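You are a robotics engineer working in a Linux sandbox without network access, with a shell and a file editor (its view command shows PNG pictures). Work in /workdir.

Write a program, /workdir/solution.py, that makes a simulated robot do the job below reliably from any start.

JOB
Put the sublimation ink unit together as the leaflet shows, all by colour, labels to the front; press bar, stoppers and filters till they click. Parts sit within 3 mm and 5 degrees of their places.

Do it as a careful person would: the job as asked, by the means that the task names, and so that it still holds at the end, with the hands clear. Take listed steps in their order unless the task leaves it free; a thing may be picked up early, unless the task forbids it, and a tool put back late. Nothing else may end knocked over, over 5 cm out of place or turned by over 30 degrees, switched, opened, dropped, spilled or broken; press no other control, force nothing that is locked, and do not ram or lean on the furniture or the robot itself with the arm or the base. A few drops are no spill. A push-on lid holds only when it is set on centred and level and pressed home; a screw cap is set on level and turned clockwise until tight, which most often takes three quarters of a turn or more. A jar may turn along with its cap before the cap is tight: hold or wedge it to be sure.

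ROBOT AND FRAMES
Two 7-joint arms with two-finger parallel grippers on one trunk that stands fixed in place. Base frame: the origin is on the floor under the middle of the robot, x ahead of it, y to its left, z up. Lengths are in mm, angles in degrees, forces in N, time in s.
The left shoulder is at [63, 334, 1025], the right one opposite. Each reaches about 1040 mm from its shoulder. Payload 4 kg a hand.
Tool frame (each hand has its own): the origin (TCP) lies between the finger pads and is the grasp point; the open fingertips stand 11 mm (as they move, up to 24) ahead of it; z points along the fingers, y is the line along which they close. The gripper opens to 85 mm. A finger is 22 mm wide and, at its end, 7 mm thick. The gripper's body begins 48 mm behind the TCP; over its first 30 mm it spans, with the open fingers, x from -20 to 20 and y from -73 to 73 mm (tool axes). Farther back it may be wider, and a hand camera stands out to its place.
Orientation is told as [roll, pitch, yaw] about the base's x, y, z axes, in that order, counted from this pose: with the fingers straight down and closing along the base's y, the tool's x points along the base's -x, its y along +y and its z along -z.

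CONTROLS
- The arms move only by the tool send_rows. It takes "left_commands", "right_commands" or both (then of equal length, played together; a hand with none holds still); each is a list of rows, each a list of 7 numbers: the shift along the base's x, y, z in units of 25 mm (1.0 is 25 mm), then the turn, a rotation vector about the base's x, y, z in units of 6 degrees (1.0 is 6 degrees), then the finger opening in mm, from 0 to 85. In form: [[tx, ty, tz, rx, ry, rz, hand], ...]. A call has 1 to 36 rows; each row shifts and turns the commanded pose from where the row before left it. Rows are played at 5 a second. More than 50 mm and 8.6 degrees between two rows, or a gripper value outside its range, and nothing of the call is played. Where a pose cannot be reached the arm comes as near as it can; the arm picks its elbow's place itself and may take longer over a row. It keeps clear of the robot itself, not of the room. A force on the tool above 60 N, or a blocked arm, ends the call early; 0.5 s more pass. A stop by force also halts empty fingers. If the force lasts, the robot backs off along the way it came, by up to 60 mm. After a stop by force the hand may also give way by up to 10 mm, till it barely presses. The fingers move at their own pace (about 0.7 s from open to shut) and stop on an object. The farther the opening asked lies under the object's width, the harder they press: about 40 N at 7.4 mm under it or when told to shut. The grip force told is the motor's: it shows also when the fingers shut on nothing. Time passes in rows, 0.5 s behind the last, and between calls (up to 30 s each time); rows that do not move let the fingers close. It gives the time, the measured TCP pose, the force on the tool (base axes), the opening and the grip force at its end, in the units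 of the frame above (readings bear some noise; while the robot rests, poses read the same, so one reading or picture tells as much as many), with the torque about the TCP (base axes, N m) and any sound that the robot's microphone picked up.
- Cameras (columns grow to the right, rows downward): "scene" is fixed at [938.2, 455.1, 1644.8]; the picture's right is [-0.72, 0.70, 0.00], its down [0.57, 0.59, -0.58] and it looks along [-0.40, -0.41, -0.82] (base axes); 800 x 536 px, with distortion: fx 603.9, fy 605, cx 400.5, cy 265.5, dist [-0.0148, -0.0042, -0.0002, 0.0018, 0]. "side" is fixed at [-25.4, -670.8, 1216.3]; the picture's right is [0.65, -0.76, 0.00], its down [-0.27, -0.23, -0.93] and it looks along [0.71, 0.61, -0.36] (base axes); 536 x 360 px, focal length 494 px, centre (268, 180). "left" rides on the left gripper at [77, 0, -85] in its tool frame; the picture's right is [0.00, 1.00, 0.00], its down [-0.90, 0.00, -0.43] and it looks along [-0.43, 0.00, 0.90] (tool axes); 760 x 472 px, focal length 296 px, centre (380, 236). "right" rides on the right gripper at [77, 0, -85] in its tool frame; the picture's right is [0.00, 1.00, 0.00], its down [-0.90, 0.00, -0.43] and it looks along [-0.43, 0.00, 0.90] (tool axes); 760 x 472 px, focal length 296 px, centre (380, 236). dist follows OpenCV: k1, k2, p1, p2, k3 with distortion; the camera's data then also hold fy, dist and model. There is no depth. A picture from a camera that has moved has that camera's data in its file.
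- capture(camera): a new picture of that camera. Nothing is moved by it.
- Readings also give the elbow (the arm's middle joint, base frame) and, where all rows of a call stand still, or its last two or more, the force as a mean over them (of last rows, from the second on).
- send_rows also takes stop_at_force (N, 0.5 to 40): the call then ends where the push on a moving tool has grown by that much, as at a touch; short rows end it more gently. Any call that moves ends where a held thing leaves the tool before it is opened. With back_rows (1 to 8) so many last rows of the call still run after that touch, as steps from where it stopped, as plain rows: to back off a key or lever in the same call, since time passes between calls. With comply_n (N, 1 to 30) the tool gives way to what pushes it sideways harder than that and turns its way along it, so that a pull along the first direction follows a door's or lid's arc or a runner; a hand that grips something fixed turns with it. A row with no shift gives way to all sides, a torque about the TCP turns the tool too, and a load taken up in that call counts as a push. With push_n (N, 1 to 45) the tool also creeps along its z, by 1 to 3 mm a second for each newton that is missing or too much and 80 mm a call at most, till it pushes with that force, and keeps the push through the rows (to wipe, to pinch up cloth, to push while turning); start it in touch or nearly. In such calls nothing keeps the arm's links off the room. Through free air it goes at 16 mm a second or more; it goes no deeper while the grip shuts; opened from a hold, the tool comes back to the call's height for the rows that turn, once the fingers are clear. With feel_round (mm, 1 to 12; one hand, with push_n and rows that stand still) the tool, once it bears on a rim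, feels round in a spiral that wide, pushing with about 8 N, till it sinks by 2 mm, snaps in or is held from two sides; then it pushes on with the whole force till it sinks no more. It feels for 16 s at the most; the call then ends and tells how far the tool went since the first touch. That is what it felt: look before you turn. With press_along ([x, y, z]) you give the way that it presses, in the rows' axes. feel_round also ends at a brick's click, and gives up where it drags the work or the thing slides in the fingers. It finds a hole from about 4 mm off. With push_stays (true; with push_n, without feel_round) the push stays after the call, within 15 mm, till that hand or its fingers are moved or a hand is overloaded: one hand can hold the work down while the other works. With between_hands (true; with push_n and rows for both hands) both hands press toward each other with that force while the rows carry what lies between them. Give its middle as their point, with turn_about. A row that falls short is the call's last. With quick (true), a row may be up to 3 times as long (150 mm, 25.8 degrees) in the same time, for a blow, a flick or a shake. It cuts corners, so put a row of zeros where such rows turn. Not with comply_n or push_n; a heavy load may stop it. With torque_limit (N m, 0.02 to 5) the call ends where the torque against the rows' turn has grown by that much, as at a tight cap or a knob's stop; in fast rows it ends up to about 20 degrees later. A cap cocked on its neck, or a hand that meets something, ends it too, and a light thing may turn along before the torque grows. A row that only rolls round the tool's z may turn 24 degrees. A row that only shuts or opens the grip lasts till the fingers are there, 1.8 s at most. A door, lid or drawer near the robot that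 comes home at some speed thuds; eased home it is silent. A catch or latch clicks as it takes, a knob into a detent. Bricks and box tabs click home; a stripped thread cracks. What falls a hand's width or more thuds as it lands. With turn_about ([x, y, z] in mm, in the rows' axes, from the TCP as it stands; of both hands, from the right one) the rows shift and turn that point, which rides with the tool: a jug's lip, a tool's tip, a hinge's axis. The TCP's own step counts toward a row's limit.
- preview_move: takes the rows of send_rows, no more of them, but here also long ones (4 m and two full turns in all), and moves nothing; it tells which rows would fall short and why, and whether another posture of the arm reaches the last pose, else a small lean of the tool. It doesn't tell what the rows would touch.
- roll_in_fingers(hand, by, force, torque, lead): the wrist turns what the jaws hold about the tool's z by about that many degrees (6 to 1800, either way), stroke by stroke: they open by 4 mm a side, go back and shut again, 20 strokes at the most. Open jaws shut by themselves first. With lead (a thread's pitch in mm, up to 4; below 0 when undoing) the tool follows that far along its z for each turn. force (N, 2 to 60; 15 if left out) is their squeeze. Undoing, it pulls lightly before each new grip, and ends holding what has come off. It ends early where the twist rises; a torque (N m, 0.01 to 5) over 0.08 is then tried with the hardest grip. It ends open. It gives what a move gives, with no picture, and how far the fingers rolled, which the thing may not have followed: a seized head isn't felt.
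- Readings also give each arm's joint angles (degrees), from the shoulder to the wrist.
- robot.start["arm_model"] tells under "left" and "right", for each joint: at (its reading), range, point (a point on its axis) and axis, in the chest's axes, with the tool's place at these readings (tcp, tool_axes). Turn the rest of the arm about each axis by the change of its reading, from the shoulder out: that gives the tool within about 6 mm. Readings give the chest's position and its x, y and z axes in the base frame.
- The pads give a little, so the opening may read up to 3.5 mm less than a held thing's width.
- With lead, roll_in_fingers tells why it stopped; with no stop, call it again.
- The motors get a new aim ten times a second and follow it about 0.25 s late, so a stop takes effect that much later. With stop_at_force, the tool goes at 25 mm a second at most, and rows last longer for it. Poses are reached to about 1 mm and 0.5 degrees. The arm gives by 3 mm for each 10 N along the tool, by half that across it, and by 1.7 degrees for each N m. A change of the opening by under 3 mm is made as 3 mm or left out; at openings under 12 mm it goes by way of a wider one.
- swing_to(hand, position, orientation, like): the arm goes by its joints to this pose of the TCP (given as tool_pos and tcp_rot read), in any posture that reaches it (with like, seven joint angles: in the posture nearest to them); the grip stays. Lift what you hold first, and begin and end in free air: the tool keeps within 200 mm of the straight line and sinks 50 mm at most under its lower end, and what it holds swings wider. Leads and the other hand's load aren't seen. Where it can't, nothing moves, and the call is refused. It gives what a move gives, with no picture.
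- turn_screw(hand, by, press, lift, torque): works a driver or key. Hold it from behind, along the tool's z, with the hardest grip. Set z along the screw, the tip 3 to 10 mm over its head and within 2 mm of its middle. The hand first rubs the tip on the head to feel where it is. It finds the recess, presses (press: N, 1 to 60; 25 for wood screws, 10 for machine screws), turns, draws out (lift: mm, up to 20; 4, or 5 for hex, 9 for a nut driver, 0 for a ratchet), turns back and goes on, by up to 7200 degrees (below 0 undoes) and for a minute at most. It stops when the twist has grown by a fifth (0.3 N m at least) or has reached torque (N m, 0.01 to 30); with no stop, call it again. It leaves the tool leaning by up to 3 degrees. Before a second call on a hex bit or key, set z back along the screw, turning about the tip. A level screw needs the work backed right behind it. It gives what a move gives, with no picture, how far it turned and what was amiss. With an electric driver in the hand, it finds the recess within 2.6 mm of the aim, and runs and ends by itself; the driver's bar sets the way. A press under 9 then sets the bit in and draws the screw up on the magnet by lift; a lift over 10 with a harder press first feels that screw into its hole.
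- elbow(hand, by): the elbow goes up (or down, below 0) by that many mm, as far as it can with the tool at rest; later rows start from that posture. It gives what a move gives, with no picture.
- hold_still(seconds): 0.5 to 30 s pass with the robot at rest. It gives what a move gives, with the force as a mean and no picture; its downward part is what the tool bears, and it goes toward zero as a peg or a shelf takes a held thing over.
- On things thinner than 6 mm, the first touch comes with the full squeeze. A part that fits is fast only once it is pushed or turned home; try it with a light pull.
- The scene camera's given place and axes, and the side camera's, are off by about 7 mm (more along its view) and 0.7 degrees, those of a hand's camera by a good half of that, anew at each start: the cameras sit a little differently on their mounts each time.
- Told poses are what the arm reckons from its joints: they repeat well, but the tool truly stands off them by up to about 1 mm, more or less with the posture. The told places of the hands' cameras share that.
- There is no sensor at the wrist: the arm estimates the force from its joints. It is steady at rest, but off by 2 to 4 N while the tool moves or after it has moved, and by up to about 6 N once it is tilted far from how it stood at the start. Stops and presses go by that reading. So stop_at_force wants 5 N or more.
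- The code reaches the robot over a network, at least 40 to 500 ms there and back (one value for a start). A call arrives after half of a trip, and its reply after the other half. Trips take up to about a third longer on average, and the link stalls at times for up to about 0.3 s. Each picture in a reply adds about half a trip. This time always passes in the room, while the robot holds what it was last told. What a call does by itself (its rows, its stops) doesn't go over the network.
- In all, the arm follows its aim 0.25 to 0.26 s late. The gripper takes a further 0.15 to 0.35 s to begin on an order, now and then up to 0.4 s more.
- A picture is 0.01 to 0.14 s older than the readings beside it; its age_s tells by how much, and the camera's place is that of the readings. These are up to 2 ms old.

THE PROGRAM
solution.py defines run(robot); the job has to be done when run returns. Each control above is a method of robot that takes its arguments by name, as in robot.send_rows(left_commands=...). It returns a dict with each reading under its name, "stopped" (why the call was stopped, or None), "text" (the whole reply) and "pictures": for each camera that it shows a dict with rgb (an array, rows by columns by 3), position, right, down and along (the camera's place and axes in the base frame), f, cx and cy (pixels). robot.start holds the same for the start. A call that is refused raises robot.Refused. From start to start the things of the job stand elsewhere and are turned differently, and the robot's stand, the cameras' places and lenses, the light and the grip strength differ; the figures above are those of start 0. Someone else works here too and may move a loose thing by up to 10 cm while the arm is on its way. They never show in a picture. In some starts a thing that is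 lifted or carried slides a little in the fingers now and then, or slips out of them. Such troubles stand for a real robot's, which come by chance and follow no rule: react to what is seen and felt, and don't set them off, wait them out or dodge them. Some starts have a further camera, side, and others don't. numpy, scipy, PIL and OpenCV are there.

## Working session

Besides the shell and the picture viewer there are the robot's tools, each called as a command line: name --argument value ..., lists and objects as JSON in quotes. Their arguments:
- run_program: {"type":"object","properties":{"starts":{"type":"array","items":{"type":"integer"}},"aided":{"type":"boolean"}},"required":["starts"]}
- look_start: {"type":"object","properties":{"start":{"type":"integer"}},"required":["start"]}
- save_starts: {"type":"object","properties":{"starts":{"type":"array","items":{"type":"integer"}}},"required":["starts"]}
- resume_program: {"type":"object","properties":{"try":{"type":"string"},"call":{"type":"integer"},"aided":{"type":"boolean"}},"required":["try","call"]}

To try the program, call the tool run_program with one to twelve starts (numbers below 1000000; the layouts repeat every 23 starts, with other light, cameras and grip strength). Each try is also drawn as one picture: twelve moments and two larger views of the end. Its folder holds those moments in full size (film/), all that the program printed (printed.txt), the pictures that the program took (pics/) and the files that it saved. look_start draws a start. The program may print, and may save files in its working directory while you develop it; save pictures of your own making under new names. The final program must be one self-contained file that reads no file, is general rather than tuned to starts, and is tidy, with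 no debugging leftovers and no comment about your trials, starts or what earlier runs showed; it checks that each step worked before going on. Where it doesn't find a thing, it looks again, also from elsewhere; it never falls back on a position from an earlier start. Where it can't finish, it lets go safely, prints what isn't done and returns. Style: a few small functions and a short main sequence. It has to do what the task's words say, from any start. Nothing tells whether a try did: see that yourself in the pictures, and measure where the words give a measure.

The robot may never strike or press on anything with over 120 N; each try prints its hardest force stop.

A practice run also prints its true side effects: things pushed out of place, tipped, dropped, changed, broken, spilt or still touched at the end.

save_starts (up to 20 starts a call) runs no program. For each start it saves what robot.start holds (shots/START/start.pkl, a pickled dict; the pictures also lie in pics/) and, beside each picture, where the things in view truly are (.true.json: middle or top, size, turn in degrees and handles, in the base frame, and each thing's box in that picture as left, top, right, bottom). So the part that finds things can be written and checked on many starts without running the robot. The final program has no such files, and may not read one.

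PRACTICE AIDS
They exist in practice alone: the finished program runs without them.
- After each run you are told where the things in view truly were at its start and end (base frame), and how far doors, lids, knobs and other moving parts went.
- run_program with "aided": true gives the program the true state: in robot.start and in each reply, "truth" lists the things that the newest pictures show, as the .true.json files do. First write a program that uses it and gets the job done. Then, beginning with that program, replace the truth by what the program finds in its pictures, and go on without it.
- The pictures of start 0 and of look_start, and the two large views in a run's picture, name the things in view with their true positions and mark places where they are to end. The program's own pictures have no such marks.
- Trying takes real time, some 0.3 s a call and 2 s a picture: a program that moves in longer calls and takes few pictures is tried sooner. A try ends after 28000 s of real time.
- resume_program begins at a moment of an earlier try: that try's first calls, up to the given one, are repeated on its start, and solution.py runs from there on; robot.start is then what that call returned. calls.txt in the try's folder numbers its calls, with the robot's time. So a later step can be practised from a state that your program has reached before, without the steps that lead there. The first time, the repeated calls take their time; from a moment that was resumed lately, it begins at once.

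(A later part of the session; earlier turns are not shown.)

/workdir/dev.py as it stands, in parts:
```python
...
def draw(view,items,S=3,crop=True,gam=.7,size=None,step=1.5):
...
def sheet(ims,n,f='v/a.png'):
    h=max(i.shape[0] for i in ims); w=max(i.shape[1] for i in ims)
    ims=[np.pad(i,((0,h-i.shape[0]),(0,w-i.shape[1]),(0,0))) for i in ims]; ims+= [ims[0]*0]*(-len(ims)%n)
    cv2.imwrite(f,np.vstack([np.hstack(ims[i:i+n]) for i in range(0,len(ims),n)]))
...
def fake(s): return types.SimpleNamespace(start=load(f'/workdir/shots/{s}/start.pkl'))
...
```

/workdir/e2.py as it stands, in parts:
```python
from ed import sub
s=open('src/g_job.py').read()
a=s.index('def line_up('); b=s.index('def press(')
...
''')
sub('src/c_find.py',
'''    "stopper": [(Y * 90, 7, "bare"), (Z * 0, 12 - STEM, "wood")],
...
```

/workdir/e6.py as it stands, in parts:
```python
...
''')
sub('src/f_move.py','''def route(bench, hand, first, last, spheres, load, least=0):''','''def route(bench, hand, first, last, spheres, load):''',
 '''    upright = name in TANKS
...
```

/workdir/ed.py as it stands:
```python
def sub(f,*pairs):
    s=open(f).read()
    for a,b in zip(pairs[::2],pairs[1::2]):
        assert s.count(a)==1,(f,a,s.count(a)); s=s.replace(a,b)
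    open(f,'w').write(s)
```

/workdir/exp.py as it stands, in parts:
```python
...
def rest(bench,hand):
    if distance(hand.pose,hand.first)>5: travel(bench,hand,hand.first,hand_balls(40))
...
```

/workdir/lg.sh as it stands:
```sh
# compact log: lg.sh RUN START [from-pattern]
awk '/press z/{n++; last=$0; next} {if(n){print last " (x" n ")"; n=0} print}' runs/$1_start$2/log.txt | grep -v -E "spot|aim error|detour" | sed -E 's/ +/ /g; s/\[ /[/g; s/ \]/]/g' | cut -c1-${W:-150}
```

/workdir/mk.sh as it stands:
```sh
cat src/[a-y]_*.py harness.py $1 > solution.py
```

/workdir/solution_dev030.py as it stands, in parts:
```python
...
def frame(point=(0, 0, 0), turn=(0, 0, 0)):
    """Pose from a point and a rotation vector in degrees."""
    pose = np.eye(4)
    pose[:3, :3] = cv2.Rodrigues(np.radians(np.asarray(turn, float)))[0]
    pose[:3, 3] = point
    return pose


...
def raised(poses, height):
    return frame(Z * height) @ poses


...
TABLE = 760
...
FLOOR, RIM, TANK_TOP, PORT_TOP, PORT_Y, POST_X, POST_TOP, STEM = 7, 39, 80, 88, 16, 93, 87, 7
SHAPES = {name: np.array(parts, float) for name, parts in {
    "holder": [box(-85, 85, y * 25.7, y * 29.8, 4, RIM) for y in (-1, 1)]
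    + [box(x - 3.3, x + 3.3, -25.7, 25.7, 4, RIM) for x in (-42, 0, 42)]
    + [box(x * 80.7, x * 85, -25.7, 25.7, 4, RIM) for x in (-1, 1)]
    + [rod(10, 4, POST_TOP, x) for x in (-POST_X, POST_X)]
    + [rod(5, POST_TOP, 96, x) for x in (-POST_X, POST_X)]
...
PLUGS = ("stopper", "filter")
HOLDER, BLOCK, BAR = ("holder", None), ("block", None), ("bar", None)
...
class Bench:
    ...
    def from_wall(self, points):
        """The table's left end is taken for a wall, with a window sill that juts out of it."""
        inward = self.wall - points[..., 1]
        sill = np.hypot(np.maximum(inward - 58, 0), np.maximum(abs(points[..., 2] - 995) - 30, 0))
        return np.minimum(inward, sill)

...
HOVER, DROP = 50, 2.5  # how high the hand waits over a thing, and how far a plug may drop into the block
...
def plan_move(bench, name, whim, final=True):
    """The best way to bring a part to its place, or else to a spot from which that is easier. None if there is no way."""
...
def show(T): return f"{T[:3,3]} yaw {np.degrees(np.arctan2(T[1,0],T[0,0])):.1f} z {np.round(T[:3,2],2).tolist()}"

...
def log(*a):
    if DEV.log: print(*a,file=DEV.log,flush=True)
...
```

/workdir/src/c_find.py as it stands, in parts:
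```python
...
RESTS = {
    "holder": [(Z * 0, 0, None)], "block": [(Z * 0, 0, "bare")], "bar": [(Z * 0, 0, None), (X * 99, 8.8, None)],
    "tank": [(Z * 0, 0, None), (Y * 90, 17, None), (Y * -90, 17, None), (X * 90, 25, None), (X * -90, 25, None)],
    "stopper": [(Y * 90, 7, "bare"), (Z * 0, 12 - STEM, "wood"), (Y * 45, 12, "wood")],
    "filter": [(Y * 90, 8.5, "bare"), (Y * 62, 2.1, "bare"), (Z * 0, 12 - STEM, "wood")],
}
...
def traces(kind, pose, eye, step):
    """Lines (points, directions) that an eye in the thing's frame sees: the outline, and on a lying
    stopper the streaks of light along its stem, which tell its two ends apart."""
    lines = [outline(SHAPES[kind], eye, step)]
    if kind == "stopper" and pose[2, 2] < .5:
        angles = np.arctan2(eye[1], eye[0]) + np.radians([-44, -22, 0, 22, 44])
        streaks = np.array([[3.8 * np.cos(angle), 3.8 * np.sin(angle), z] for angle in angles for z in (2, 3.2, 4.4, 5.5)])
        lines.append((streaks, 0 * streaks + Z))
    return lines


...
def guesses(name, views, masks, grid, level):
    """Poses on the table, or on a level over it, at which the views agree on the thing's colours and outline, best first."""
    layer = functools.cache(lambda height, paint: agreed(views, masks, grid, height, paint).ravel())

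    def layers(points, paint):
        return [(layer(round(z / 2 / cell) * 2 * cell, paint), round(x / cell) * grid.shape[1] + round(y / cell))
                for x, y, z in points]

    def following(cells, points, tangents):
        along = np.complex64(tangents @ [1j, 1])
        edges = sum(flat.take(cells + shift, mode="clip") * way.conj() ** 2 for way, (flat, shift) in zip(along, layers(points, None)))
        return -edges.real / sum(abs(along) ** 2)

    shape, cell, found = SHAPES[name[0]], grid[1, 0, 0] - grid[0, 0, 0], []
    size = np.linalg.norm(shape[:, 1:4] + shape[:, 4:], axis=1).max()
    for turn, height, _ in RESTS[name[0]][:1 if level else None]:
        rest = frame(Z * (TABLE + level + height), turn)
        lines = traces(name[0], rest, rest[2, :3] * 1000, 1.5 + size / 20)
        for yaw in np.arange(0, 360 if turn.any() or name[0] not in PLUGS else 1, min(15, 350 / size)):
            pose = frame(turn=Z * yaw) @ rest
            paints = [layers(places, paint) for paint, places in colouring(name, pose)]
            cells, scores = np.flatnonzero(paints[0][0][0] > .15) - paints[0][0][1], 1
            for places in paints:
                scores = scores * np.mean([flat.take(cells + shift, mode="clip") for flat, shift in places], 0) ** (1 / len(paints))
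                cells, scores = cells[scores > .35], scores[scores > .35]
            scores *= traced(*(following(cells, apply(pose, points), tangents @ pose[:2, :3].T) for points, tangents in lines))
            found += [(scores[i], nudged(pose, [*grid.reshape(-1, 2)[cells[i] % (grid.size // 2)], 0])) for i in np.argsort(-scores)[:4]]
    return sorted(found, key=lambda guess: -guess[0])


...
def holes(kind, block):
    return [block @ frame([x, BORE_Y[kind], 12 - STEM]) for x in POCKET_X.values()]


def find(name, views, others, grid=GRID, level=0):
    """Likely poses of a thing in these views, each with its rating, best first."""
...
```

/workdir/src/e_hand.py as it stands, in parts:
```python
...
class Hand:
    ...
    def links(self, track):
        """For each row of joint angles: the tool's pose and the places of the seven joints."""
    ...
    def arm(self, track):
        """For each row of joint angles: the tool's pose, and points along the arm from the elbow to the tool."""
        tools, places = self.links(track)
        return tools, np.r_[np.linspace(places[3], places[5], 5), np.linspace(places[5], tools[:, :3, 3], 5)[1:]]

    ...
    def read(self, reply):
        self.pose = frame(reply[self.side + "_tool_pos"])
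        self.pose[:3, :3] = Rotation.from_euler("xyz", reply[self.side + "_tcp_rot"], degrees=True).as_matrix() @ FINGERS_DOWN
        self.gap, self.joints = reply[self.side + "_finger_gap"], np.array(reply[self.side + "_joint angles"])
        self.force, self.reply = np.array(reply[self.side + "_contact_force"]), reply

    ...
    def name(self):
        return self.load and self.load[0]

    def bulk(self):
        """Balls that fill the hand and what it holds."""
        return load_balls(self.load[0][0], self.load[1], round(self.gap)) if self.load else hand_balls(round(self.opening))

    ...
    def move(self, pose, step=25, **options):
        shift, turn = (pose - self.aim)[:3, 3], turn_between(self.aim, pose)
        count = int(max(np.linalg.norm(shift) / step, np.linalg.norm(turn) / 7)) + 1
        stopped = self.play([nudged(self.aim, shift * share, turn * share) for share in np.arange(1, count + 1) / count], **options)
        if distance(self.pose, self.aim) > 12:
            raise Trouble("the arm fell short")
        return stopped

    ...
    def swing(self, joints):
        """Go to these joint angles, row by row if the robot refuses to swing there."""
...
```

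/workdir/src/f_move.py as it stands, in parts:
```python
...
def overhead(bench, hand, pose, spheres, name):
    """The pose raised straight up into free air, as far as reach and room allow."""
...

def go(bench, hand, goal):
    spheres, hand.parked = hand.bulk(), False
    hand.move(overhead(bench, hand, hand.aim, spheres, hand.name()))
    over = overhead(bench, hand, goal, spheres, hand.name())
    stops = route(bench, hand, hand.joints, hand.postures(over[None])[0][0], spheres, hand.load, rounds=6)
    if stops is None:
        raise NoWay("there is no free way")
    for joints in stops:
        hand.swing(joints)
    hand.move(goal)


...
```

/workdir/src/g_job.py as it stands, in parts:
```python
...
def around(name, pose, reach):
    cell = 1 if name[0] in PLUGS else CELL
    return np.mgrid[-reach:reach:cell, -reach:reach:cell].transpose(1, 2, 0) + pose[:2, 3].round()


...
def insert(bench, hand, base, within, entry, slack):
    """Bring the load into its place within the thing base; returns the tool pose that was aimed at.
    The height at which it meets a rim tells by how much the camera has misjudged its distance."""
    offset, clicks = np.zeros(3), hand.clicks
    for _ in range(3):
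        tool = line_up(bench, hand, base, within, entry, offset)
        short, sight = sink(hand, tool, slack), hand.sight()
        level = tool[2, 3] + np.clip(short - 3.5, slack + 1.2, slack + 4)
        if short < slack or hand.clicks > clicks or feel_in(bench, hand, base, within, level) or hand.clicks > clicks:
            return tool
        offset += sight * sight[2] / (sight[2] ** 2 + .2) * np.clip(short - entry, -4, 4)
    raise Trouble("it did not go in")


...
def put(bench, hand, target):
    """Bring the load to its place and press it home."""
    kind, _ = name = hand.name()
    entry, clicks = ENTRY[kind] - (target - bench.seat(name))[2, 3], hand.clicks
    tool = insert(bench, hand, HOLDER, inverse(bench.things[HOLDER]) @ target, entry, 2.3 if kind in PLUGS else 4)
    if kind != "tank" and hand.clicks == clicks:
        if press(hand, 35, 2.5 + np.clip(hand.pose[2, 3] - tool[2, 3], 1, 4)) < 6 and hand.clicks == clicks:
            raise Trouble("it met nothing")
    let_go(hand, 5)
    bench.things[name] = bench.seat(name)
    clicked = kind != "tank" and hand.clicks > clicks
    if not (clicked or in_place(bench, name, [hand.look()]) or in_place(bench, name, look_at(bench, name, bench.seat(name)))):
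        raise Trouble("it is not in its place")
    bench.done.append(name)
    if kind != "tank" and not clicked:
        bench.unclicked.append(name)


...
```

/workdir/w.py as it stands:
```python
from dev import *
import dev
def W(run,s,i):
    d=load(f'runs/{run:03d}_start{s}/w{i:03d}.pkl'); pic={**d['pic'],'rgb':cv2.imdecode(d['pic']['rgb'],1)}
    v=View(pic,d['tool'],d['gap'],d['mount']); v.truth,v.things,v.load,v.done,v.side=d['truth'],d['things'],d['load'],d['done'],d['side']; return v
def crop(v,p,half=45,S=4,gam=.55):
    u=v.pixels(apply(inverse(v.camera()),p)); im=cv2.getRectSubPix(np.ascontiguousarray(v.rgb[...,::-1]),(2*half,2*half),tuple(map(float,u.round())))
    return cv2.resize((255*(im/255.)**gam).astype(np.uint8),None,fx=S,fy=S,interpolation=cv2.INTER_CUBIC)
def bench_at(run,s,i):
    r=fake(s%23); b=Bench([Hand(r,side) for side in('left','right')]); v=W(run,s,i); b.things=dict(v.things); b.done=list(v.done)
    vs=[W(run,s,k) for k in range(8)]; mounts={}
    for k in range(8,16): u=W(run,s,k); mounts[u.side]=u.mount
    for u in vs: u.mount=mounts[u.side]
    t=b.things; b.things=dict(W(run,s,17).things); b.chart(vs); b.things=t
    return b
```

```bash
cd /workdir && export OMP_NUM_THREADS=1 OPENBLAS_NUM_THREADS=1; cat > e3.py <<'EOF'
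from ed import sub
sub('src/f_move.py','''def go(bench, hand, goal):
    spheres, hand.parked = hand.bulk(), False
    hand.move(overhead(bench, hand, hand.aim, spheres, hand.name()))
''','''def leave_wall(bench, hand):
    """Where the elbow is close to the wall, turn the whole arm away from it before anything else."""
    track = hand.joints - np.outer(np.arange(0, 50, 5), hand.signs * np.eye(7)[0])
    gaps = bench.from_wall(hand.arm(track)[1][:5]).min(0) - 55
    if gaps[0] < -25:
        hand.swing(track[np.minimum(gaps, 0).argmax()])


def go(bench, hand, goal):
    spheres, hand.parked = hand.bulk(), False
    hand.move(overhead(bench, hand, hand.aim, spheres, hand.name()))
    leave_wall(bench, hand)
''')
sub('src/g_job.py','np.clip(short - 3.5, slack + 1.2, slack + 4)','np.clip(short - 3.5, slack + .3, slack + 3)','2.3 if kind in PLUGS else 4','3.2 if kind in PLUGS else 4')
sub('src/c_find.py',
'''(Z * 0, 12 - STEM, "wood"), (Y * 45, 12, "wood")],''','''(Y * 180, 19.8, "bare"), (Z * 0, 12 - STEM, "wood"), (Y * 45, 12, "wood")],''',
'''(Y * 62, 2.1, "bare"), ''','''(Y * 62, 2.1, "bare"), (Y * 123, 18.6, "bare"), ''',
'''    if kind == "stopper" and pose[2, 2] < .5:''','''    if kind == "stopper" and abs(pose[2, 2]) < .5:''',
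'''360 if turn.any() or name[0] not in PLUGS else 1''','''1 if name[0] in PLUGS and abs(rest[2, 2]) > .9 else 360''')
EOF
python e3.py; cat > k55.py <<'EOF'
from w import *
import re
r=fake(3); h=Hand(r,'left'); b=Bench([h]); np.set_printoptions(precision=0); out=[]
for f in sorted(glob.glob('runs/0[23]*/moves.txt')):
    l=next((l for l in open(f).read().split('\n')[:12] if l.split()[1:2]==['l']),None)
    if l and int(f[5:8]) in(20,26,29,30,32):
        q=np.array(eval(re.search(r'q (\[.*?\])',l)[1]),float); track=q-np.outer(np.arange(0,50,5),h.signs*np.eye(7)[0]); g=b.from_wall(h.arm(track)[1][:5]).min(0)-55; out.append(round(g[0]))
        if g[0]<-25: print(f[5:17],q,g,h.links(track)[0][np.minimum(g,0).argmax(),:3,3])
print(sorted(out)); np.set_printoptions(precision=1); ims=[]
for w in ((94,95,96),(113,114,115),(173,174,175)):
    V=[W(32,155,k) for k in w]; name=('filter','cyan'); others=[(SHAPES[n[0]],p) for n,p in V[0].things.items() if n!=name]
    f=find(name,V,others,around(name,V[0].truth[name],130)); print([(round(float(r),2),show(p)) for r,p in f[:2]])
    ims+=[draw(v,[(SHAPES['filter'],f[0][1])],S=5,size=(300,300),step=2) for v in V]
sheet(ims[:6],3)
EOF
python k55.py
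```

```text
020_start123 [139. -47.  83.  91.  47.  94. 126.] [-96. -74. -52. -28.  -3.  22.  48.  74. 101. 127.] [ 409.   92. 1036.]
029_start129 [-40.  30. -76.  86.  29.  86. 145.] [-45. -31. -16.  -1.  15.  32.  49.  67.  85. 103.] [ 422.  144. 1067.]
032_start164 [138. -47.  78.  88.  46. 100. 126.] [-100.  -79.  -57.  -33.   -9.   16.   42.   68.   95.  121.] [ 400.  103. 1067.]
[-100, -96, -45, -22, -21, -19, 15, 21, 29, 34, 40, 43, 46, 53, 56, 59, 62, 63, 75, 78, 79, 79, 79, 79, 80, 84, 94, 95, 96, 101]
[(0.28, '[ 689.6 -129.3  778.6] yaw -173.9 z [0.83, 0.09, -0.54]'), (0.22, '[ 694.3 -139.3  762.1] yaw 52.6 z [0.54, 0.7, 0.47]')]
[(0.44, '[ 689.6 -129.2  778.6] yaw -172.9 z [0.83, 0.1, -0.54]'), (0.17, '[ 690.8 -121.3  778.6] yaw 154.0 z [0.75, -0.37, -0.54]')]
[(0.41, '[ 689.5 -129.   778.6] yaw -173.4 z [0.83, 0.1, -0.54]'), (0.17, '[ 717.3 -130.9  762.1] yaw 165.8 z [-0.86, 0.22, 0.47]')]
```

View /workdir/v/a.png

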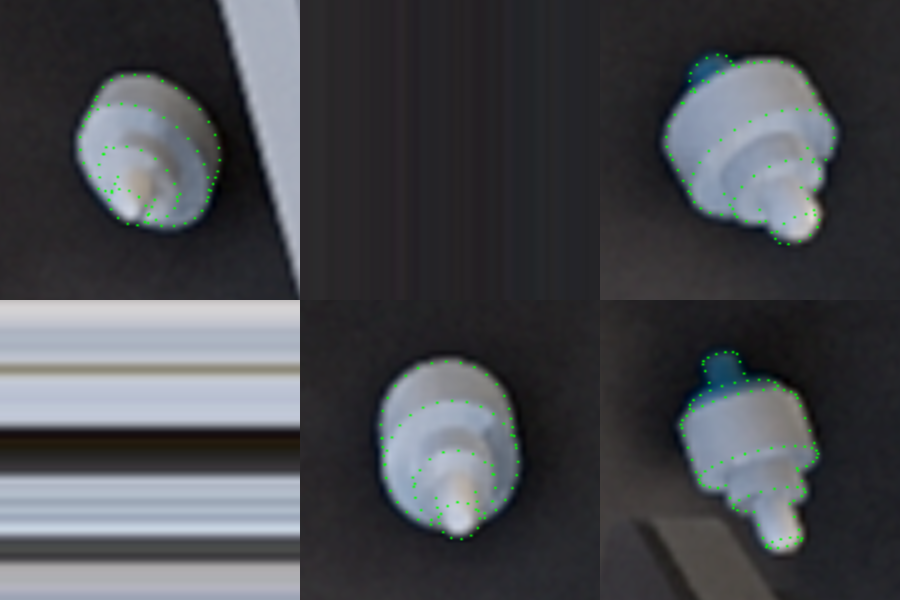

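```bash
cd /workdir && export OMP_NUM_THREADS=1 OPENBLAS_NUM_THREADS=1; grep -E "^w9[34] " runs/032_start155/moves.txt | cut -c1-150 | sed -n '8,22p'; cat > k56.py <<'EOF'
from w import *
b=bench_at(32,155,96)
def chain(name,pose):
    keep=dict(b.things); b.things[name]=pose; s=''
    for _ in range(5):
        p=plan_move(b,name,0)
        if p is None: s+=' NONE'; break
        s+=' | %s %.0f w%d lean %.0f tilt %.0f>%.0f %s'%(p.hand.side[0],p.cost,p.width,*(np.degrees(np.arccos(np.clip(-(q@p.grip)[2,2],-1,1))) for q in (np.eye(4),p.pick,p.target)),'final' if p.final else 'block' if p.target[2,2]>.9 else 'table')
        if p.final: break
        b.things[name]=raised(p.target,-DROP) if p.target[2,2]>.9 else p.target
    b.things=keep; print(name[0],s,flush=True)
for xy,yaw in (((690,-129),7),((600,230),100),((600,230),200),((560,330),300)):
    chain(('filter','cyan'),frame([*xy,TABLE+18.6],Z*yaw)@frame(turn=Y*123))
b.done=[n for n in b.done if n!=('stopper','black') and n[0]!='filter']
for xy in ((690,-110),(600,230),(780,300)): chain(('stopper','black'),frame([*xy,TABLE+19.8],Y*180))
for yaw in (0,120,240): chain(('stopper','black'),raised(holes('stopper',b.things[BLOCK])[1],7)@frame(turn=Z*yaw)@frame(turn=Y*45))
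EOF
cat > k57.py <<'EOF'
from w import *
import re
res=[]
for f in sorted(glob.glob('runs/0[23]*_start*/log.txt')):
    run,s=map(int,re.search(r'runs/(\d+)_start(\d+)',f).groups())
    if run not in (29,30,32): continue
    for l in open(f):
        m=re.search(r'w(\d+) inspect (\w+) (stopper|filter) \| ([\d.]+) err \[(.*?)\] ([\d.]+)',l)
        if not m or float(m[4])<.2: continue
        w=int(m[1]); name=(m[3],m[2]); V=[W(run,s,k) for k in (w-2,w-1,w)]; t=V[2].truth[name]; others=[(SHAPES[n[0]],p) for n,p in V[2].things.items() if n!=name]
        if np.linalg.norm(np.array(m[5].split(),float))>8 or t[2,3]>790: continue
        F=find(name,V,others,around(name,t,40))
        if not F: print(run,s,w,name,'none'); continue
        r,p=F[0]; new=p[2,2]<-.4 or .6<p[2,2]<.8; rival=max([q for q,o in F if (o[2,2]<-.4 or .6<o[2,2]<.8)],default=0); res.append(rival/r)
        if new or abs(r-float(m[4]))>.08: print(run,s,w,name,'old',m[4],'new %.2f'%r,np.round(p[2,2],2),flush=True)
print(len(res),np.sort(res)[-12:].round(2))
EOF
(timeout 560 python k56.py > v/o1 2>&1 & timeout 560 python k57.py > v/o2 2>&1; wait); cat v/o1 v/o2
```

```text
w94 r t 921.2 p [ 641.6 -134.   837.1] aim-p [-0.3 -0.2 -0.2] F [ 2.8 -1.2 -0.3] gap 16.4 ff 19.2 q [22, 42, -9, 113, 121, 30, -143] 
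w94 r t 923.1 p [ 640.9 -134.   936.6] aim-p [0. 0. 0.] F [ 2.8 -1.3 -0.7] gap 8.8 ff 0.0 q [27, 30, -3, 109, 89, 22, -111] {'stopped': 'stopped in ro
w94 r t 923.9 p [ 641.  -134.   936.7] aim-p [0. 0. 0.] F [ 2.8 -1.3 -0.7] gap 8.8 ff 0.1 q [27, 30, -3, 109, 89, 22, -111] {'stopped': 'stopped (righ
w94 r t 924.7 p [ 641.  -134.   936.6] aim-p [0.  0.  0.1] F [ 2.8 -1.3 -0.7] gap 8.8 ff 0.1 q [27, 30, -3, 109, 89, 22, -111] 
w94 r t 926.3 p [ 641.  -134.1  936.7] aim-p [0.  0.1 0. ] F [ 2.8 -1.2 -0.7] gap 85.0 ff 0.1 q [27, 30, -3, 109, 89, 22, -111] 
w94 r t 929.2 p [ 585.5 -217.4  924.8] aim-p [ 0.3  0.5 -0.3] F [ 1.7 -0.9 -0.6] gap 85.0 ff 0.0 q [21, 23, 0, 113, 52, 21, -69] 
w94 r t 932.0 p [ 533.  -244.9  925.3] aim-p [-0.3  0.3 -0.2] F [ 2.7 -1.5 -0.2] gap 85.0 ff 0.0 q [14, 18, 0, 117, 17, 21, -29] 
w94 r t 933.0 p [ 533.1 -245.6  885. ] aim-p [-0.  -0.1  0.1] F [ 0.5 -1.1 -0.3] gap 85.0 ff 0.1 q [16, 22, 4, 121, 20, 13, -32] 
filter  | r 36 w17 lean 135 tilt 14>45 table | l 6 w17 lean 65 tilt 25>65 final
filter  | l 10 w17 lean 100 tilt 23>10 table | r 5 w17 lean 65 tilt 25>65 final
filter  | r 9 w17 lean 80 tilt 43>80 final
filter  | l 10 w17 lean 100 tilt 23>10 table | r 5 w17 lean 65 tilt 25>65 final
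stopper  NONE
stopper  NONE
stopper  NONE
stopper  | l 5 w14 lean 80 tilt 35>80 final
stopper  | l 5 w14 lean 27 tilt 18>27 final
stopper  | l 5 w14 lean 27 tilt 18>27 final
29 134 68 ('stopper', 'cyan') old 0.36 new 0.46 0.0
29 134 71 ('stopper', 'cyan') old 0.64 new 0.06 0.0
30 156 66 ('stopper', 'yellow') old 0.50 new 0.36 0.0
32 155 96 ('filter', 'cyan') old 0.22 new 0.28 -0.54
32 155 135 ('filter', 'cyan') old 0.20 new 0.44 -0.54
32 162 67 ('stopper', 'cyan') old 0.32 new 0.39 -1.0
141 [0.8 0.8 0.8 0.8 0.8 0.9 0.9 0.9 1.  1.  1.  1. ]
```

```bash
cd /workdir && export OMP_NUM_THREADS=1 OPENBLAS_NUM_THREADS=1; cat > e4.py <<'EOF'
from ed import sub
sub('src/c_find.py',
'''(Y * 180, 19.8, "bare"), ''','',
'''    if kind == "stopper" and abs(pose[2, 2]) < .5:''','''    if kind == "stopper" and pose[2, 2] < .5:''',
'''1 if name[0] in PLUGS and abs(rest[2, 2]) > .9 else 360''','''360 if turn.any() or name[0] not in PLUGS else 1''')
EOF
python e4.py; sed -i 's/res.append(rival\/r)/res.append(rival\/r); rival\/r>.75 and print("  rival",run,s,w,name,round(r,2),round(rival,2))/' k57.py; timeout 560 python k57.py; grep -E "w(6[6-9]|7[01]) insp" runs/029_start134/log.txt runs/032_start162/log.txt | cut -c1-170
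```

```text
29 134 68 ('stopper', 'cyan') old 0.36 new 0.46 0.0
29 134 71 ('stopper', 'cyan') old 0.64 new 0.06 0.0
30 156 66 ('stopper', 'yellow') old 0.50 new 0.36 0.0
  rival 32 155 96 ('filter', 'cyan') 0.28 0.28
32 155 96 ('filter', 'cyan') old 0.22 new 0.28 -0.54
  rival 32 155 135 ('filter', 'cyan') 0.44 0.44
32 155 135 ('filter', 'cyan') old 0.20 new 0.44 -0.54
141 [0.4 0.4 0.4 0.4 0.4 0.5 0.5 0.5 0.6 0.6 1.  1. ]
runs/029_start134/log.txt:  w68 inspect cyan stopper | 0.36 err [-1.2  0.1  0. ] 0.6 | 0.18 (2 27) | 0.13 (1 177)
runs/029_start134/log.txt:  w71 inspect cyan stopper | 0.64 err [-1.4  0.9  0. ] 90.7 | 0.48 (3 80)
runs/032_start162/log.txt:  w67 inspect cyan stopper | 0.32 err [-0.4  0.4  0. ] 0.8 | 0.23 (3 169) | 0.21 (6 24)
```

```bash
cd /workdir && cat > e5.py <<'EOF'
from ed import sub
sub('src/c_find.py',
'''    for turn, height, _ in RESTS[name[0]][:1 if level else None]:
''','''    for turn, height, _ in (rest for rest in RESTS[name[0]] if not level or rest[2] == "bare"):
''')
EOF
python e5.py; sh mk.sh && python -c "import ast; ast.parse(open('solution.py').read())"
```

```text
(no output)
```

run_program --starts '[164,135,136,137,138,140]' --aided true

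```text
start 164: the program ran to its end; ended at 833 s after 455 calls; force stops 0; side effects: none; picture: runs/034_start164/film.png
truly, at the start (base frame, mm): ink tank holder middle [783.0, 89.0, 808.0], turned 91.0 degrees; cyan ink tank middle [584.0, 73.0, 804.0], turned 52.0 degrees; magenta ink tank middle [605.0, 437.0, 804.0], turned 119.0 degrees; yellow ink tank middle [698.0, 245.0, 804.0], turned -76.0 degrees; black ink tank middle [806.0, 339.0, 804.0], turned 24.0 degrees; retaining bar middle [568.0, 251.0, 766.0], turned -89.0 degrees; cyan fill stopper middle [724.0, -78.0, 767.0], turned -75.0 degrees; magenta fill stopper middle [645.0, 222.0, 767.0], turned 76.0 degrees; yellow fill stopper middle [691.0, 177.0, 767.0], turned -19.0 degrees; black fill stopper middle [670.0, 130.0, 767.0], turned -91.0 degrees; cyan air filter middle [562.0, -56.0, 768.0], turned 172.0 degrees; magenta air filter middle [704.0, -7.0, 768.0], turned 161.0 degrees; yellow air filter middle [697.0, 80.0, 768.0], turned -111.0 degrees; black air filter middle [627.0, 168.0, 768.0], turned -167.0 degrees; plug block middle [630.0, -55.0, 766.0], turned -90.0 degrees; leaflet middle [743.0, -385.0, 893.0], turned -104.0 degrees
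truly, at the end (base frame, mm): ink tank holder middle [728.0, 42.0, 818.0], turned 66.0 degrees; cyan ink tank middle [690.0, -45.0, 828.0], turned 66.0 degrees; magenta ink tank middle [605.0, 437.0, 804.0], turned 119.0 degrees; yellow ink tank middle [698.0, 245.0, 804.0], turned -76.0 degrees; black ink tank middle [806.0, 339.0, 804.0], turned 24.0 degrees; retaining bar middle [568.0, 251.0, 766.0], turned -89.0 degrees; cyan fill stopper middle [724.0, -78.0, 767.0], turned -75.0 degrees; magenta fill stopper middle [645.0, 222.0, 767.0], turned 76.0 degrees; yellow fill stopper middle [691.0, 177.0, 767.0], turned -19.0 degrees; black fill stopper middle [670.0, 130.0, 767.0], turned -91.0 degrees; cyan air filter middle [562.0, -56.0, 768.0], turned 172.0 degrees; magenta air filter middle [703.0, -8.0, 768.0], turned -109.0 degrees; yellow air filter middle [697.0, 80.0, 768.0], turned -111.0 degrees; black air filter middle [627.0, 168.0, 768.0], turned -167.0 degrees
truly, parts that move: sticky roll turns from 0 (shut) to 360 (open) degrees: 0 at the start, 0 to 0 on the way, 0 at the end
cyan tank: the arm fell short
cyan tank: the arm fell short
cyan tank: the arm fell short
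cyan tank: the cyan tank is not where it was
cyan tank: the cyan tank is not where it was
cyan tank: the cyan tank is not where it was
cyan tank: the cyan tank is not where it was
cyan tank: the cyan tank is not where it was
Not done: cyan tank, magenta tank, yellow tank, black tank, bar, magenta stopper, yellow stopper, cyan stopper, black stopper, magenta filter, yellow filter, cyan filter, black filter

start 135: the program ran to its end; ended at 1358 s after 760 calls; force stops 0; side effects: ink tank black on the floor; picture: runs/034_start135/film.png
truly, at the start (base frame, mm): ink tank holder middle [771.0, 43.0, 808.0], turned -92.0 degrees; cyan ink tank middle [622.0, 230.0, 804.0], turned -73.0 degrees; magenta ink tank middle [733.0, 324.0, 804.0], turned 170.0 degrees; yellow ink tank middle [727.0, 236.0, 804.0], turned -86.0 degrees; black ink tank middle [622.0, 324.0, 804.0], turned -129.0 degrees; retaining bar middle [625.0, 108.0, 779.0], turned -62.0 degrees; cyan fill stopper middle [553.0, -103.0, 767.0], turned -173.0 degrees; magenta fill stopper middle [615.0, -24.0, 775.0], turned -89.0 degrees; yellow fill stopper middle [777.0, -144.0, 767.0], turned 52.0 degrees; black fill stopper middle [615.0, -66.0, 775.0], turned -89.0 degrees; cyan air filter middle [657.0, -65.0, 780.0], turned -89.0 degrees; magenta air filter middle [659.0, -149.0, 780.0], turned -89.0 degrees; yellow air filter middle [568.0, -18.0, 768.0], turned -57.0 degrees; black air filter middle [718.0, -154.0, 768.0], turned 92.0 degrees; plug block middle [637.0, -86.0, 766.0], turned -89.0 degrees
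truly, at the end (base frame, mm): ink tank holder middle [771.0, 43.0, 808.0], turned -92.0 degrees; cyan ink tank middle [774.0, 137.0, 811.0], turned -92.0 degrees; magenta ink tank middle [772.0, 95.0, 811.0], turned -92.0 degrees; yellow ink tank middle [771.0, 53.0, 811.0], turned -92.0 degrees; black ink tank middle [668.0, 264.0, 17.0], turned -171.0 degrees; retaining bar middle [625.0, 108.0, 779.0], turned -62.0 degrees; cyan fill stopper middle [553.0, -103.0, 767.0], turned -173.0 degrees; magenta fill stopper middle [615.0, -24.0, 775.0], turned -89.0 degrees; yellow fill stopper middle [777.0, -144.0, 767.0], turned 52.0 degrees; black fill stopper middle [615.0, -66.0, 775.0], turned -89.0 degrees; cyan air filter middle [657.0, -65.0, 780.0], turned -89.0 degrees; magenta air filter middle [659.0, -149.0, 780.0], turned -89.0 degrees; yellow air filter middle [568.0, -18.0, 768.0], turned -57.0 degrees; black air filter middle [718.0, -154.0, 768.0], turned 92.0 degrees; window sash middle [392.0, 593.0, 1545.0], turned to 0.0 degrees (shut 0.0, open 80.0)
truly, parts that move: window sash turns from 0 (shut) to 80 (open) degrees: 0 at the start, 0 to 0 on the way, 0 at the end; sticky roll turns from 0 (shut) to 360 (open) degrees: 0 at the start, 0 to 0 on the way, 0 at the end
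black tank: it slipped out of the fingers
black tank: the black tank was not found
black tank: the black tank was not found
black tank: the black tank is not where it was
black tank: there is no way to take it
black tank: the black tank was not found
black tank: the black tank is not where it was
black tank: the black tank is not where it was
Not done: black tank, bar, magenta stopper, yellow stopper, cyan stopper, black stopper, magenta filter, yellow filter, cyan filter, black filter

start 136: the program ran to its end; ended at 1416 s after 745 calls; force stops 0; side effects: none; picture: runs/034_start136/film.png
truly, at the start (base frame, mm): ink tank holder middle [687.0, 39.0, 808.0], turned -91.0 degrees; cyan ink tank middle [573.0, 249.0, 804.0], turned -105.0 degrees; magenta ink tank middle [548.0, 333.0, 804.0], turned 14.0 degrees; yellow ink tank middle [651.0, 246.0, 804.0], turned -41.0 degrees; black ink tank middle [784.0, 106.0, 804.0], turned -94.0 degrees; retaining bar middle [575.0, 108.0, 779.0], turned -62.0 degrees; cyan fill stopper middle [559.0, -126.0, 775.0], turned -90.0 degrees; magenta fill stopper middle [520.0, -221.0, 767.0], turned 39.0 degrees; yellow fill stopper middle [516.0, -116.0, 767.0], turned 46.0 degrees; black fill stopper middle [751.0, -26.0, 767.0], turned 151.0 degrees; cyan air filter middle [721.0, -161.0, 768.0], turned 62.0 degrees; magenta air filter middle [651.0, -165.0, 768.0], turned -160.0 degrees; yellow air filter middle [502.0, -159.0, 768.0], turned 145.0 degrees; black air filter middle [601.0, -126.0, 780.0], turned -90.0 degrees; plug block middle [580.0, -105.0, 766.0], turned -90.0 degrees; leaflet middle [693.0, -435.0, 893.0], turned -104.0 degrees
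truly, at the end (base frame, mm): ink tank holder middle [687.0, 39.0, 808.0], turned -91.0 degrees; cyan ink tank middle [687.0, 133.0, 811.0], turned -91.0 degrees; magenta ink tank middle [687.0, 92.0, 811.0], turned -91.0 degrees; yellow ink tank middle [686.0, 50.0, 811.0], turned -90.0 degrees; black ink tank middle [686.0, 8.0, 811.0], turned -91.0 degrees; retaining bar middle [686.0, 71.0, 866.0], turned -91.0 degrees; cyan fill stopper middle [671.0, 133.0, 858.0], turned -171.0 degrees; magenta fill stopper middle [671.0, 92.0, 858.0], turned 142.0 degrees; yellow fill stopper middle [670.0, 50.0, 858.0], turned 144.0 degrees; black fill stopper middle [670.0, 8.0, 858.0], turned 148.0 degrees; cyan air filter middle [703.0, 133.0, 863.0], turned -171.0 degrees; magenta air filter middle [703.0, 92.0, 863.0], turned 79.0 degrees; yellow air filter middle [702.0, 50.0, 863.0], turned 54.0 degrees; black air filter middle [702.0, 8.0, 863.0], turned 178.0 degrees; window sash middle [342.0, 593.0, 1545.0], turned to 0.0 degrees (shut 0.0, open 80.0)
truly, parts that move: window sash turns from 0 (shut) to 80 (open) degrees: 0 at the start, 0 to 0 on the way, 0 at the end; sticky roll turns from 0 (shut) to 360 (open) degrees: 0 at the start, 0 to 0 on the way, 0 at the end
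The unit is assembled.

start 137: the program ran to its end; ended at 2451 s after 1431 calls; force stops 0; side effects: none; picture: runs/034_start137/film.png
truly, at the start (base frame, mm): ink tank holder middle [691.0, 38.0, 808.0], turned -90.0 degrees; cyan ink tank middle [588.0, 259.0, 804.0], turned -106.0 degrees; magenta ink tank middle [785.0, 52.0, 804.0], turned -176.0 degrees; yellow ink tank middle [747.0, 227.0, 804.0], turned 106.0 degrees; black ink tank middle [761.0, 374.0, 804.0], turned 80.0 degrees; retaining bar middle [579.0, 114.0, 779.0], turned -60.0 degrees; cyan fill stopper middle [514.0, -123.0, 767.0], turned -130.0 degrees; magenta fill stopper middle [508.0, -10.0, 767.0], turned -81.0 degrees; yellow fill stopper middle [559.0, -166.0, 775.0], turned -90.0 degrees; black fill stopper middle [752.0, 115.0, 767.0], turned 78.0 degrees; cyan air filter middle [520.0, -59.0, 768.0], turned -68.0 degrees; magenta air filter middle [717.0, -168.0, 768.0], turned 4.0 degrees; yellow air filter middle [644.0, -137.0, 768.0], turned -97.0 degrees; black air filter middle [601.0, -124.0, 780.0], turned -90.0 degrees; plug block middle [581.0, -103.0, 766.0], turned -90.0 degrees; leaflet middle [693.0, -435.0, 893.0], turned -104.0 degrees
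truly, at the end (base frame, mm): ink tank holder middle [691.0, 38.0, 808.0], turned -90.0 degrees; cyan ink tank middle [691.0, 133.0, 811.0], turned -90.0 degrees; magenta ink tank middle [691.0, 91.0, 811.0], turned -89.0 degrees; yellow ink tank middle [691.0, 48.0, 811.0], turned -90.0 degrees; black ink tank middle [691.0, 8.0, 811.0], turned -90.0 degrees; retaining bar middle [690.0, 70.0, 866.0], turned -90.0 degrees; cyan fill stopper middle [675.0, 133.0, 858.0], turned 174.0 degrees; magenta fill stopper middle [675.0, 91.0, 858.0], turned 171.0 degrees; yellow fill stopper middle [675.0, 48.0, 858.0], turned -69.0 degrees; black fill stopper middle [709.0, -27.0, 775.0], turned 0.0 degrees; cyan air filter middle [520.0, -59.0, 768.0], turned -68.0 degrees; magenta air filter middle [717.0, -168.0, 768.0], turned 4.0 degrees; yellow air filter middle [644.0, -137.0, 768.0], turned -97.0 degrees; black air filter middle [601.0, -124.0, 780.0], turned -90.0 degrees; window sash middle [342.0, 593.0, 1545.0], turned to 0.0 degrees (shut 0.0, open 80.0)
truly, parts that move: window sash turns from 0 (shut) to 80 (open) degrees: 0 at the start, 0 to 0 on the way, 0 at the end; sticky roll turns from 0 (shut) to 360 (open) degrees: 0 at the start, 0 to 0 on the way, 0 at the end
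cyan stopper: it did not go in
black stopper: it slipped out of the fingers
black stopper: the black stopper is not where it was
black stopper: the fingers met something
black stopper: it slipped out of the fingers
black stopper: the black stopper was not found
black stopper: the black stopper was not found
black stopper: the black stopper is not where it was
black stopper: the black stopper was not found
Not done: black stopper, magenta filter, yellow filter, cyan filter, black filter

start 138: the program ran to its end; ended at 1380 s after 854 calls; force stops 0; side effects: none; picture: runs/034_start138/film.png
truly, at the start (base frame, mm): ink tank holder middle [696.0, 151.0, 808.0], turned -88.0 degrees; cyan ink tank middle [592.0, 320.0, 804.0], turned -112.0 degrees; magenta ink tank middle [787.0, 259.0, 804.0], turned 152.0 degrees; yellow ink tank middle [679.0, 344.0, 804.0], turned -78.0 degrees; black ink tank middle [621.0, 433.0, 804.0], turned 3.0 degrees; retaining bar middle [530.0, 231.0, 766.0], turned 89.0 degrees; cyan fill stopper middle [516.0, -41.0, 767.0], turned -27.0 degrees; magenta fill stopper middle [707.0, -65.0, 767.0], turned -127.0 degrees; yellow fill stopper middle [621.0, 145.0, 767.0], turned -179.0 degrees; black fill stopper middle [729.0, -25.0, 767.0], turned 136.0 degrees; cyan air filter middle [658.0, -50.0, 768.0], turned 55.0 degrees; magenta air filter middle [566.0, 171.0, 768.0], turned -153.0 degrees; yellow air filter middle [605.0, 105.0, 768.0], turned 8.0 degrees; black air filter middle [506.0, 93.0, 768.0], turned 27.0 degrees; plug block middle [580.0, -5.0, 766.0], turned -90.0 degrees; leaflet middle [693.0, -335.0, 893.0], turned -104.0 degrees
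truly, at the end (base frame, mm): ink tank holder middle [696.0, 151.0, 808.0], turned -88.0 degrees; cyan ink tank middle [692.0, 247.0, 811.0], turned -88.0 degrees; magenta ink tank middle [694.0, 205.0, 811.0], turned -88.0 degrees; yellow ink tank middle [696.0, 162.0, 811.0], turned -88.0 degrees; black ink tank middle [697.0, 120.0, 811.0], turned -88.0 degrees; retaining bar middle [694.0, 183.0, 866.0], turned 92.0 degrees; cyan fill stopper middle [676.0, 246.0, 858.0], turned 165.0 degrees; magenta fill stopper middle [678.0, 204.0, 858.0], turned 178.0 degrees; yellow fill stopper middle [680.0, 161.0, 858.0], turned -151.0 degrees; black fill stopper middle [681.0, 120.0, 858.0], turned -157.0 degrees; cyan air filter middle [708.0, 247.0, 863.0], turned 161.0 degrees; magenta air filter middle [710.0, 205.0, 863.0], turned 24.0 degrees; yellow air filter middle [712.0, 162.0, 863.0], turned -67.0 degrees; black air filter middle [713.0, 121.0, 863.0], turned 107.0 degrees
truly, parts that move: sticky roll turns from 0 (shut) to 360 (open) degrees: 0 at the start, 0 to 0 on the way, 0 at the end
black stopper: the black stopper was not found
The unit is assembled.

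start 140: the program ran to its end; ended at 1503 s after 839 calls; force stops 0; side effects: none; picture: runs/034_start140/film.png
truly, at the start (base frame, mm): ink tank holder middle [691.0, 138.0, 808.0], turned -90.0 degrees; cyan ink tank middle [572.0, 328.0, 804.0], turned -81.0 degrees; magenta ink tank middle [718.0, 397.0, 804.0], turned -124.0 degrees; yellow ink tank middle [720.0, 324.0, 804.0], turned 77.0 degrees; black ink tank middle [617.0, 448.0, 804.0], turned -52.0 degrees; retaining bar middle [575.0, 208.0, 779.0], turned -62.0 degrees; cyan fill stopper middle [754.0, -56.0, 767.0], turned -37.0 degrees; magenta fill stopper middle [516.0, 327.0, 767.0], turned 15.0 degrees; yellow fill stopper middle [517.0, -5.0, 767.0], turned -33.0 degrees; black fill stopper middle [761.0, 47.0, 767.0], turned 168.0 degrees; cyan air filter middle [611.0, 27.0, 780.0], turned -92.0 degrees; magenta air filter middle [701.0, -55.0, 768.0], turned -83.0 degrees; yellow air filter middle [517.0, -151.0, 768.0], turned 129.0 degrees; black air filter middle [655.0, -40.0, 768.0], turned -99.0 degrees; leaflet middle [693.0, -335.0, 893.0], turned -104.0 degrees; plug block middle [589.0, 6.0, 766.0], turned -92.0 degrees
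truly, at the end (base frame, mm): ink tank holder middle [691.0, 138.0, 808.0], turned -90.0 degrees; cyan ink tank middle [691.0, 233.0, 811.0], turned -90.0 degrees; magenta ink tank middle [691.0, 192.0, 811.0], turned -90.0 degrees; yellow ink tank middle [691.0, 150.0, 811.0], turned -90.0 degrees; black ink tank middle [691.0, 107.0, 811.0], turned -90.0 degrees; retaining bar middle [690.0, 170.0, 866.0], turned -90.0 degrees; cyan fill stopper middle [675.0, 233.0, 858.0], turned -170.0 degrees; magenta fill stopper middle [675.0, 192.0, 858.0], turned 173.0 degrees; yellow fill stopper middle [675.0, 150.0, 858.0], turned 166.0 degrees; black fill stopper middle [675.0, 107.0, 858.0], turned 166.0 degrees; cyan air filter middle [707.0, 233.0, 863.0], turned -32.0 degrees; magenta air filter middle [707.0, 191.0, 863.0], turned -53.0 degrees; yellow air filter middle [707.0, 150.0, 863.0], turned -52.0 degrees; black air filter middle [707.0, 107.0, 863.0], turned -179.0 degrees
truly, parts that move: sticky roll turns from 0 (shut) to 360 (open) degrees: 0 at the start, 0 to 0 on the way, 0 at the end
magenta stopper: there is no free way
The unit is assembled.
```

```bash
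cd /workdir; W=150 sh lg.sh 034 164 | head -24; grep -n -m1 -B14 -A8 -E "aim-p \[ *-?[0-9]{2}|aim-p \[[^]]* -?[0-9]{2}\." runs/034_start164/moves.txt | cut -c1-190
```

```text
 w15 inspect cyan tank | 0.79 err [-0.9 -0.2 0.] 0.1
cyan tank plan right cost 6.7 34 12 lean 27 tilt 27>27 final t 194
 w16 sighting cyan tank | 0.87 err [-0.5 0.4 -0.2] 0.0 moved [0.4 0.6 -0.2] 0.1
 w17 hold cyan tank | 0.79 err [0.5 -0.7 -0.7] 1.1 moved [1.5 0.2 -0.7] 1.1
 w17 sighting holder | 0.79 err [1.6 -0.2 -0.1] 0.0 moved [0.8 0.5 -0.1] 0.1
 w18 hold cyan tank | 0.80 err [2.3 0. 0.3] 1.1 moved [1.2 -0.2 0.6] 1.0
 w18 sighting holder | 0.79 err [1.6 -0.2 -0.1] 0.1 moved [-0. -0. -0.1] 0.1
 sunk to 13.0 [-0.7 -1.9 2.6]
 sunk to 13.0 [-0.2 -1.3 2.]
 felt to -22.6 [-0.3 3.3 -28.6] it sank and bears again, or i None
 w19 sighting cyan tank | 0.29 err [3.3 7.3 -44.1] 15.1 moved [2.2 -0.5 0.9] 2.8
TROUBLE cyan tank the arm fell short
TROUBLE cyan tank the arm fell short
TROUBLE cyan tank the arm fell short
 w22 inspect cyan tank | 0.10 err [232.7 160.6 -43.1] 129.8 | 0.08 (294 127) | 0.07 (284 130)
 w25 inspect cyan tank | 0.15 err [4.8 9.8 -51.1] 177.3 | 0.14 (25 4) | 0.13 (53 91)
 w28 inspect cyan tank | 0.25 err [-2.4 3.1 -24.] 4.8 | 0.18 (53 91) | 0.15 (25 23)
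cyan tank plan right cost 6.7 34 12 lean 27 tilt 27>27 final t 301
 w29 sighting cyan tank | 0.34 err [-0.9 1.2 -21.9] 4.3 moved [1.4 -1.8 2.1] 1.1
TROUBLE cyan tank the cyan tank is not where it was
 w48 inspect cyan tank | 0.19 err [-2.4 -1.8 -24.] 14.3 | 0.15 (25 18) | 0.12 (26 41)
 w51 inspect cyan tank | 0.19 err [-0.2 -10.7 -24.] 11.1 | 0.15 (24 7) | 0.06 (288 130)
 w54 inspect cyan tank | 0.23 err [-0.4 1.5 -24.] 4.0 | 0.08 (285 130) | 0.06 (71 123)
cyan tank plan right cost 1.7 50 12 lean 20 tilt 20>20 final t 537
82-w17 r t 218.0 p [576.   79.7 849.1] aim-p [ 0.1 -0.5  0.5] F [-1.6 -2.2  3. ] gap 34.0 ff 44.7 q [51, 57, 1, 57, 28, 68, -100] 
83-w17 r t 219.4 p [576.   80.  899.3] aim-p [ 0.1 -0.8  0.3] F [-1.1 -0.9  0.5] gap 34.0 ff 43.3 q [51, 54, 1, 53, 27, 74, -97] 
84-w17 r t 221.1 p [576.2  79.6 999.4] aim-p [-0.1 -0.4  0.2] F [-0.5 -0.7  0.6] gap 34.0 ff 44.7 q [51, 51, 2, 42, 26, 87, -90] 
85-w17 r t 225.2 p [ 774.6   -4.8 1003.8] aim-p [-0.3 -0.6  0.4] F [0.2 0.1 0.6] gap 34.0 ff 44.6 q [29, 55, 0, 32, 14, 69, -31] 
86-w17 r t 226.5 p [774.9  -6.  954.4] aim-p [ 0.3 -0.8 -0. ] F [-1.  -2.7  1.1] gap 34.0 ff 44.0 q [29, 55, 0, 41, 14, 60, -33] 
87-w18 r t 228.8 p [775.3  -6.  897. ] aim-p [ 0.1 -0.5  0.1] F [ 0.1 -0.5  0.8] gap 34.0 ff 44.5 q [29, 58, 1, 45, 14, 54, -34] 
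88-w19 r t 230.6 p [775.   -5.9 891.4] aim-p [-0.1 -0.5  0.4] F [-0.2 -1.7  2.3] gap 34.0 ff 44.6 q [29, 59, 0, 44, 13, 55, -33] 
89-w19 r t 232.1 p [775.4  -5.9 887.8] aim-p [0. 0. 0.] F [-0.7 -1.9  2.6] gap 34.0 ff 44.7 q [29, 59, 0, 44, 13, 55, -33] {'stopped': "stopped in row 2 (right hand): the force on the tool c
90-w19 r t 233.7 p [774.9  -6.2 887.8] aim-p [0. 0. 0.] F [-0.2 -1.3  2. ] gap 34.0 ff 44.2 q [29, 59, 0, 45, 13, 54, -33] {'stopped': "stopped in row 2 (right hand): the force on the tool c
91-w19 r t 239.9 p [774.6  -2.9 859.2] aim-p [0. 0. 0.] F [-0.3 -1.2  2.5] gap 34.0 ff 44.5 q [32, 61, 4, 47, 16, 51, -37] {'stopped': 'stopped in row 2 (right hand): it sank and bears again
92-w19 r t 240.9 p [774.6  -2.9 859.2] aim-p [0. 0. 0.] F [-0.2 -1.1  1.8] gap 34.0 ff 44.4 q [32, 61, 4, 47, 16, 51, -37] 
93-w19 r t 241.8 p [774.6  -2.9 859.2] aim-p [0. 0. 0.] F [-0.4 -1.2  1.8] gap 34.0 ff 44.0 q [32, 61, 4, 47, 16, 51, -37] 
94-w19 r t 243.6 p [773.9  -0.3 858.3] aim-p [ 0.7 -2.6  0.9] F [0.8 2.  1.8] gap 38.8 ff 0.0 q [32, 61, 4, 47, 16, 51, -36] 
95-w19 r t 245.0 p [774.8  -3.3 905.7] aim-p [-0.2  0.4  3.5] F [-1.2 -0.8 -6.7] gap 38.8 ff 0.1 q [32, 59, 3, 42, 15, 58, -34] 
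96:w20 r t 247.2 p [772.9  -3.7 908.5] aim-p [ 1.7  0.8 20.7] F [-0.2 -1.2 -7.5] gap 84.0 ff 0.1 q [31, 59, 3, 40, 15, 60, -33] 
97-w20 r t 248.2 p [774.2  -5.7 906.3] aim-p [-1.3  2.   2.2] F [-0.6 -3.6 -3.7] gap 84.8 ff 0.0 q [31, 59, 3, 41, 14, 59, -33] 
98-w20 r t 249.4 p [773.8  -4.6 906.9] aim-p [-0.9  0.9  1.6] F [-0.3 -4.3 -3.3] gap 84.8 ff 0.1 q [31, 59, 3, 41, 15, 60, -33] 
99-w20 r t 250.3 p [771.7  -3.  915.3] aim-p [ 1.2 -0.7 13.2] F [-1.3 -0.7 -6.3] gap 84.0 ff 0.2 q [31, 60, 2, 38, 14, 63, -32] 
100-w20 r t 251.3 p [773.   -4.5 913.7] aim-p [-1.3  1.5  1.6] F [-1.4 -2.2 -3.2] gap 84.8 ff 0.1 q [31, 60, 2, 38, 14, 62, -32] 
101-w20 r t 252.5 p [772.6  -4.  914.1] aim-p [-0.9  1.   1.2] F [-1.6 -2.5 -2.7] gap 84.8 ff 0.1 q [31, 60, 2, 38, 14, 62, -32] 
102-w20 r t 253.5 p [770.9  -2.7 922.7] aim-p [ 0.8 -0.3 12.6] F [-0.5  0.8 -5.3] gap 84.0 ff 0.0 q [31, 60, 2, 35, 14, 66, -31] 
103-w20 r t 254.5 p [772.4  -4.3 920.7] aim-p [-1.5  1.6  2. ] F [-0.6 -3.  -4.5] gap 84.8 ff 0.1 q [31, 60, 2, 35, 14, 65, -31] 
104-w20 r t 255.6 p [772.1  -3.9 921.1] aim-p [-1.2  1.2  1.6] F [-0.7 -2.9 -4.2] gap 84.8 ff 0.0 q [31, 60, 2, 35, 14, 65, -31] 
```

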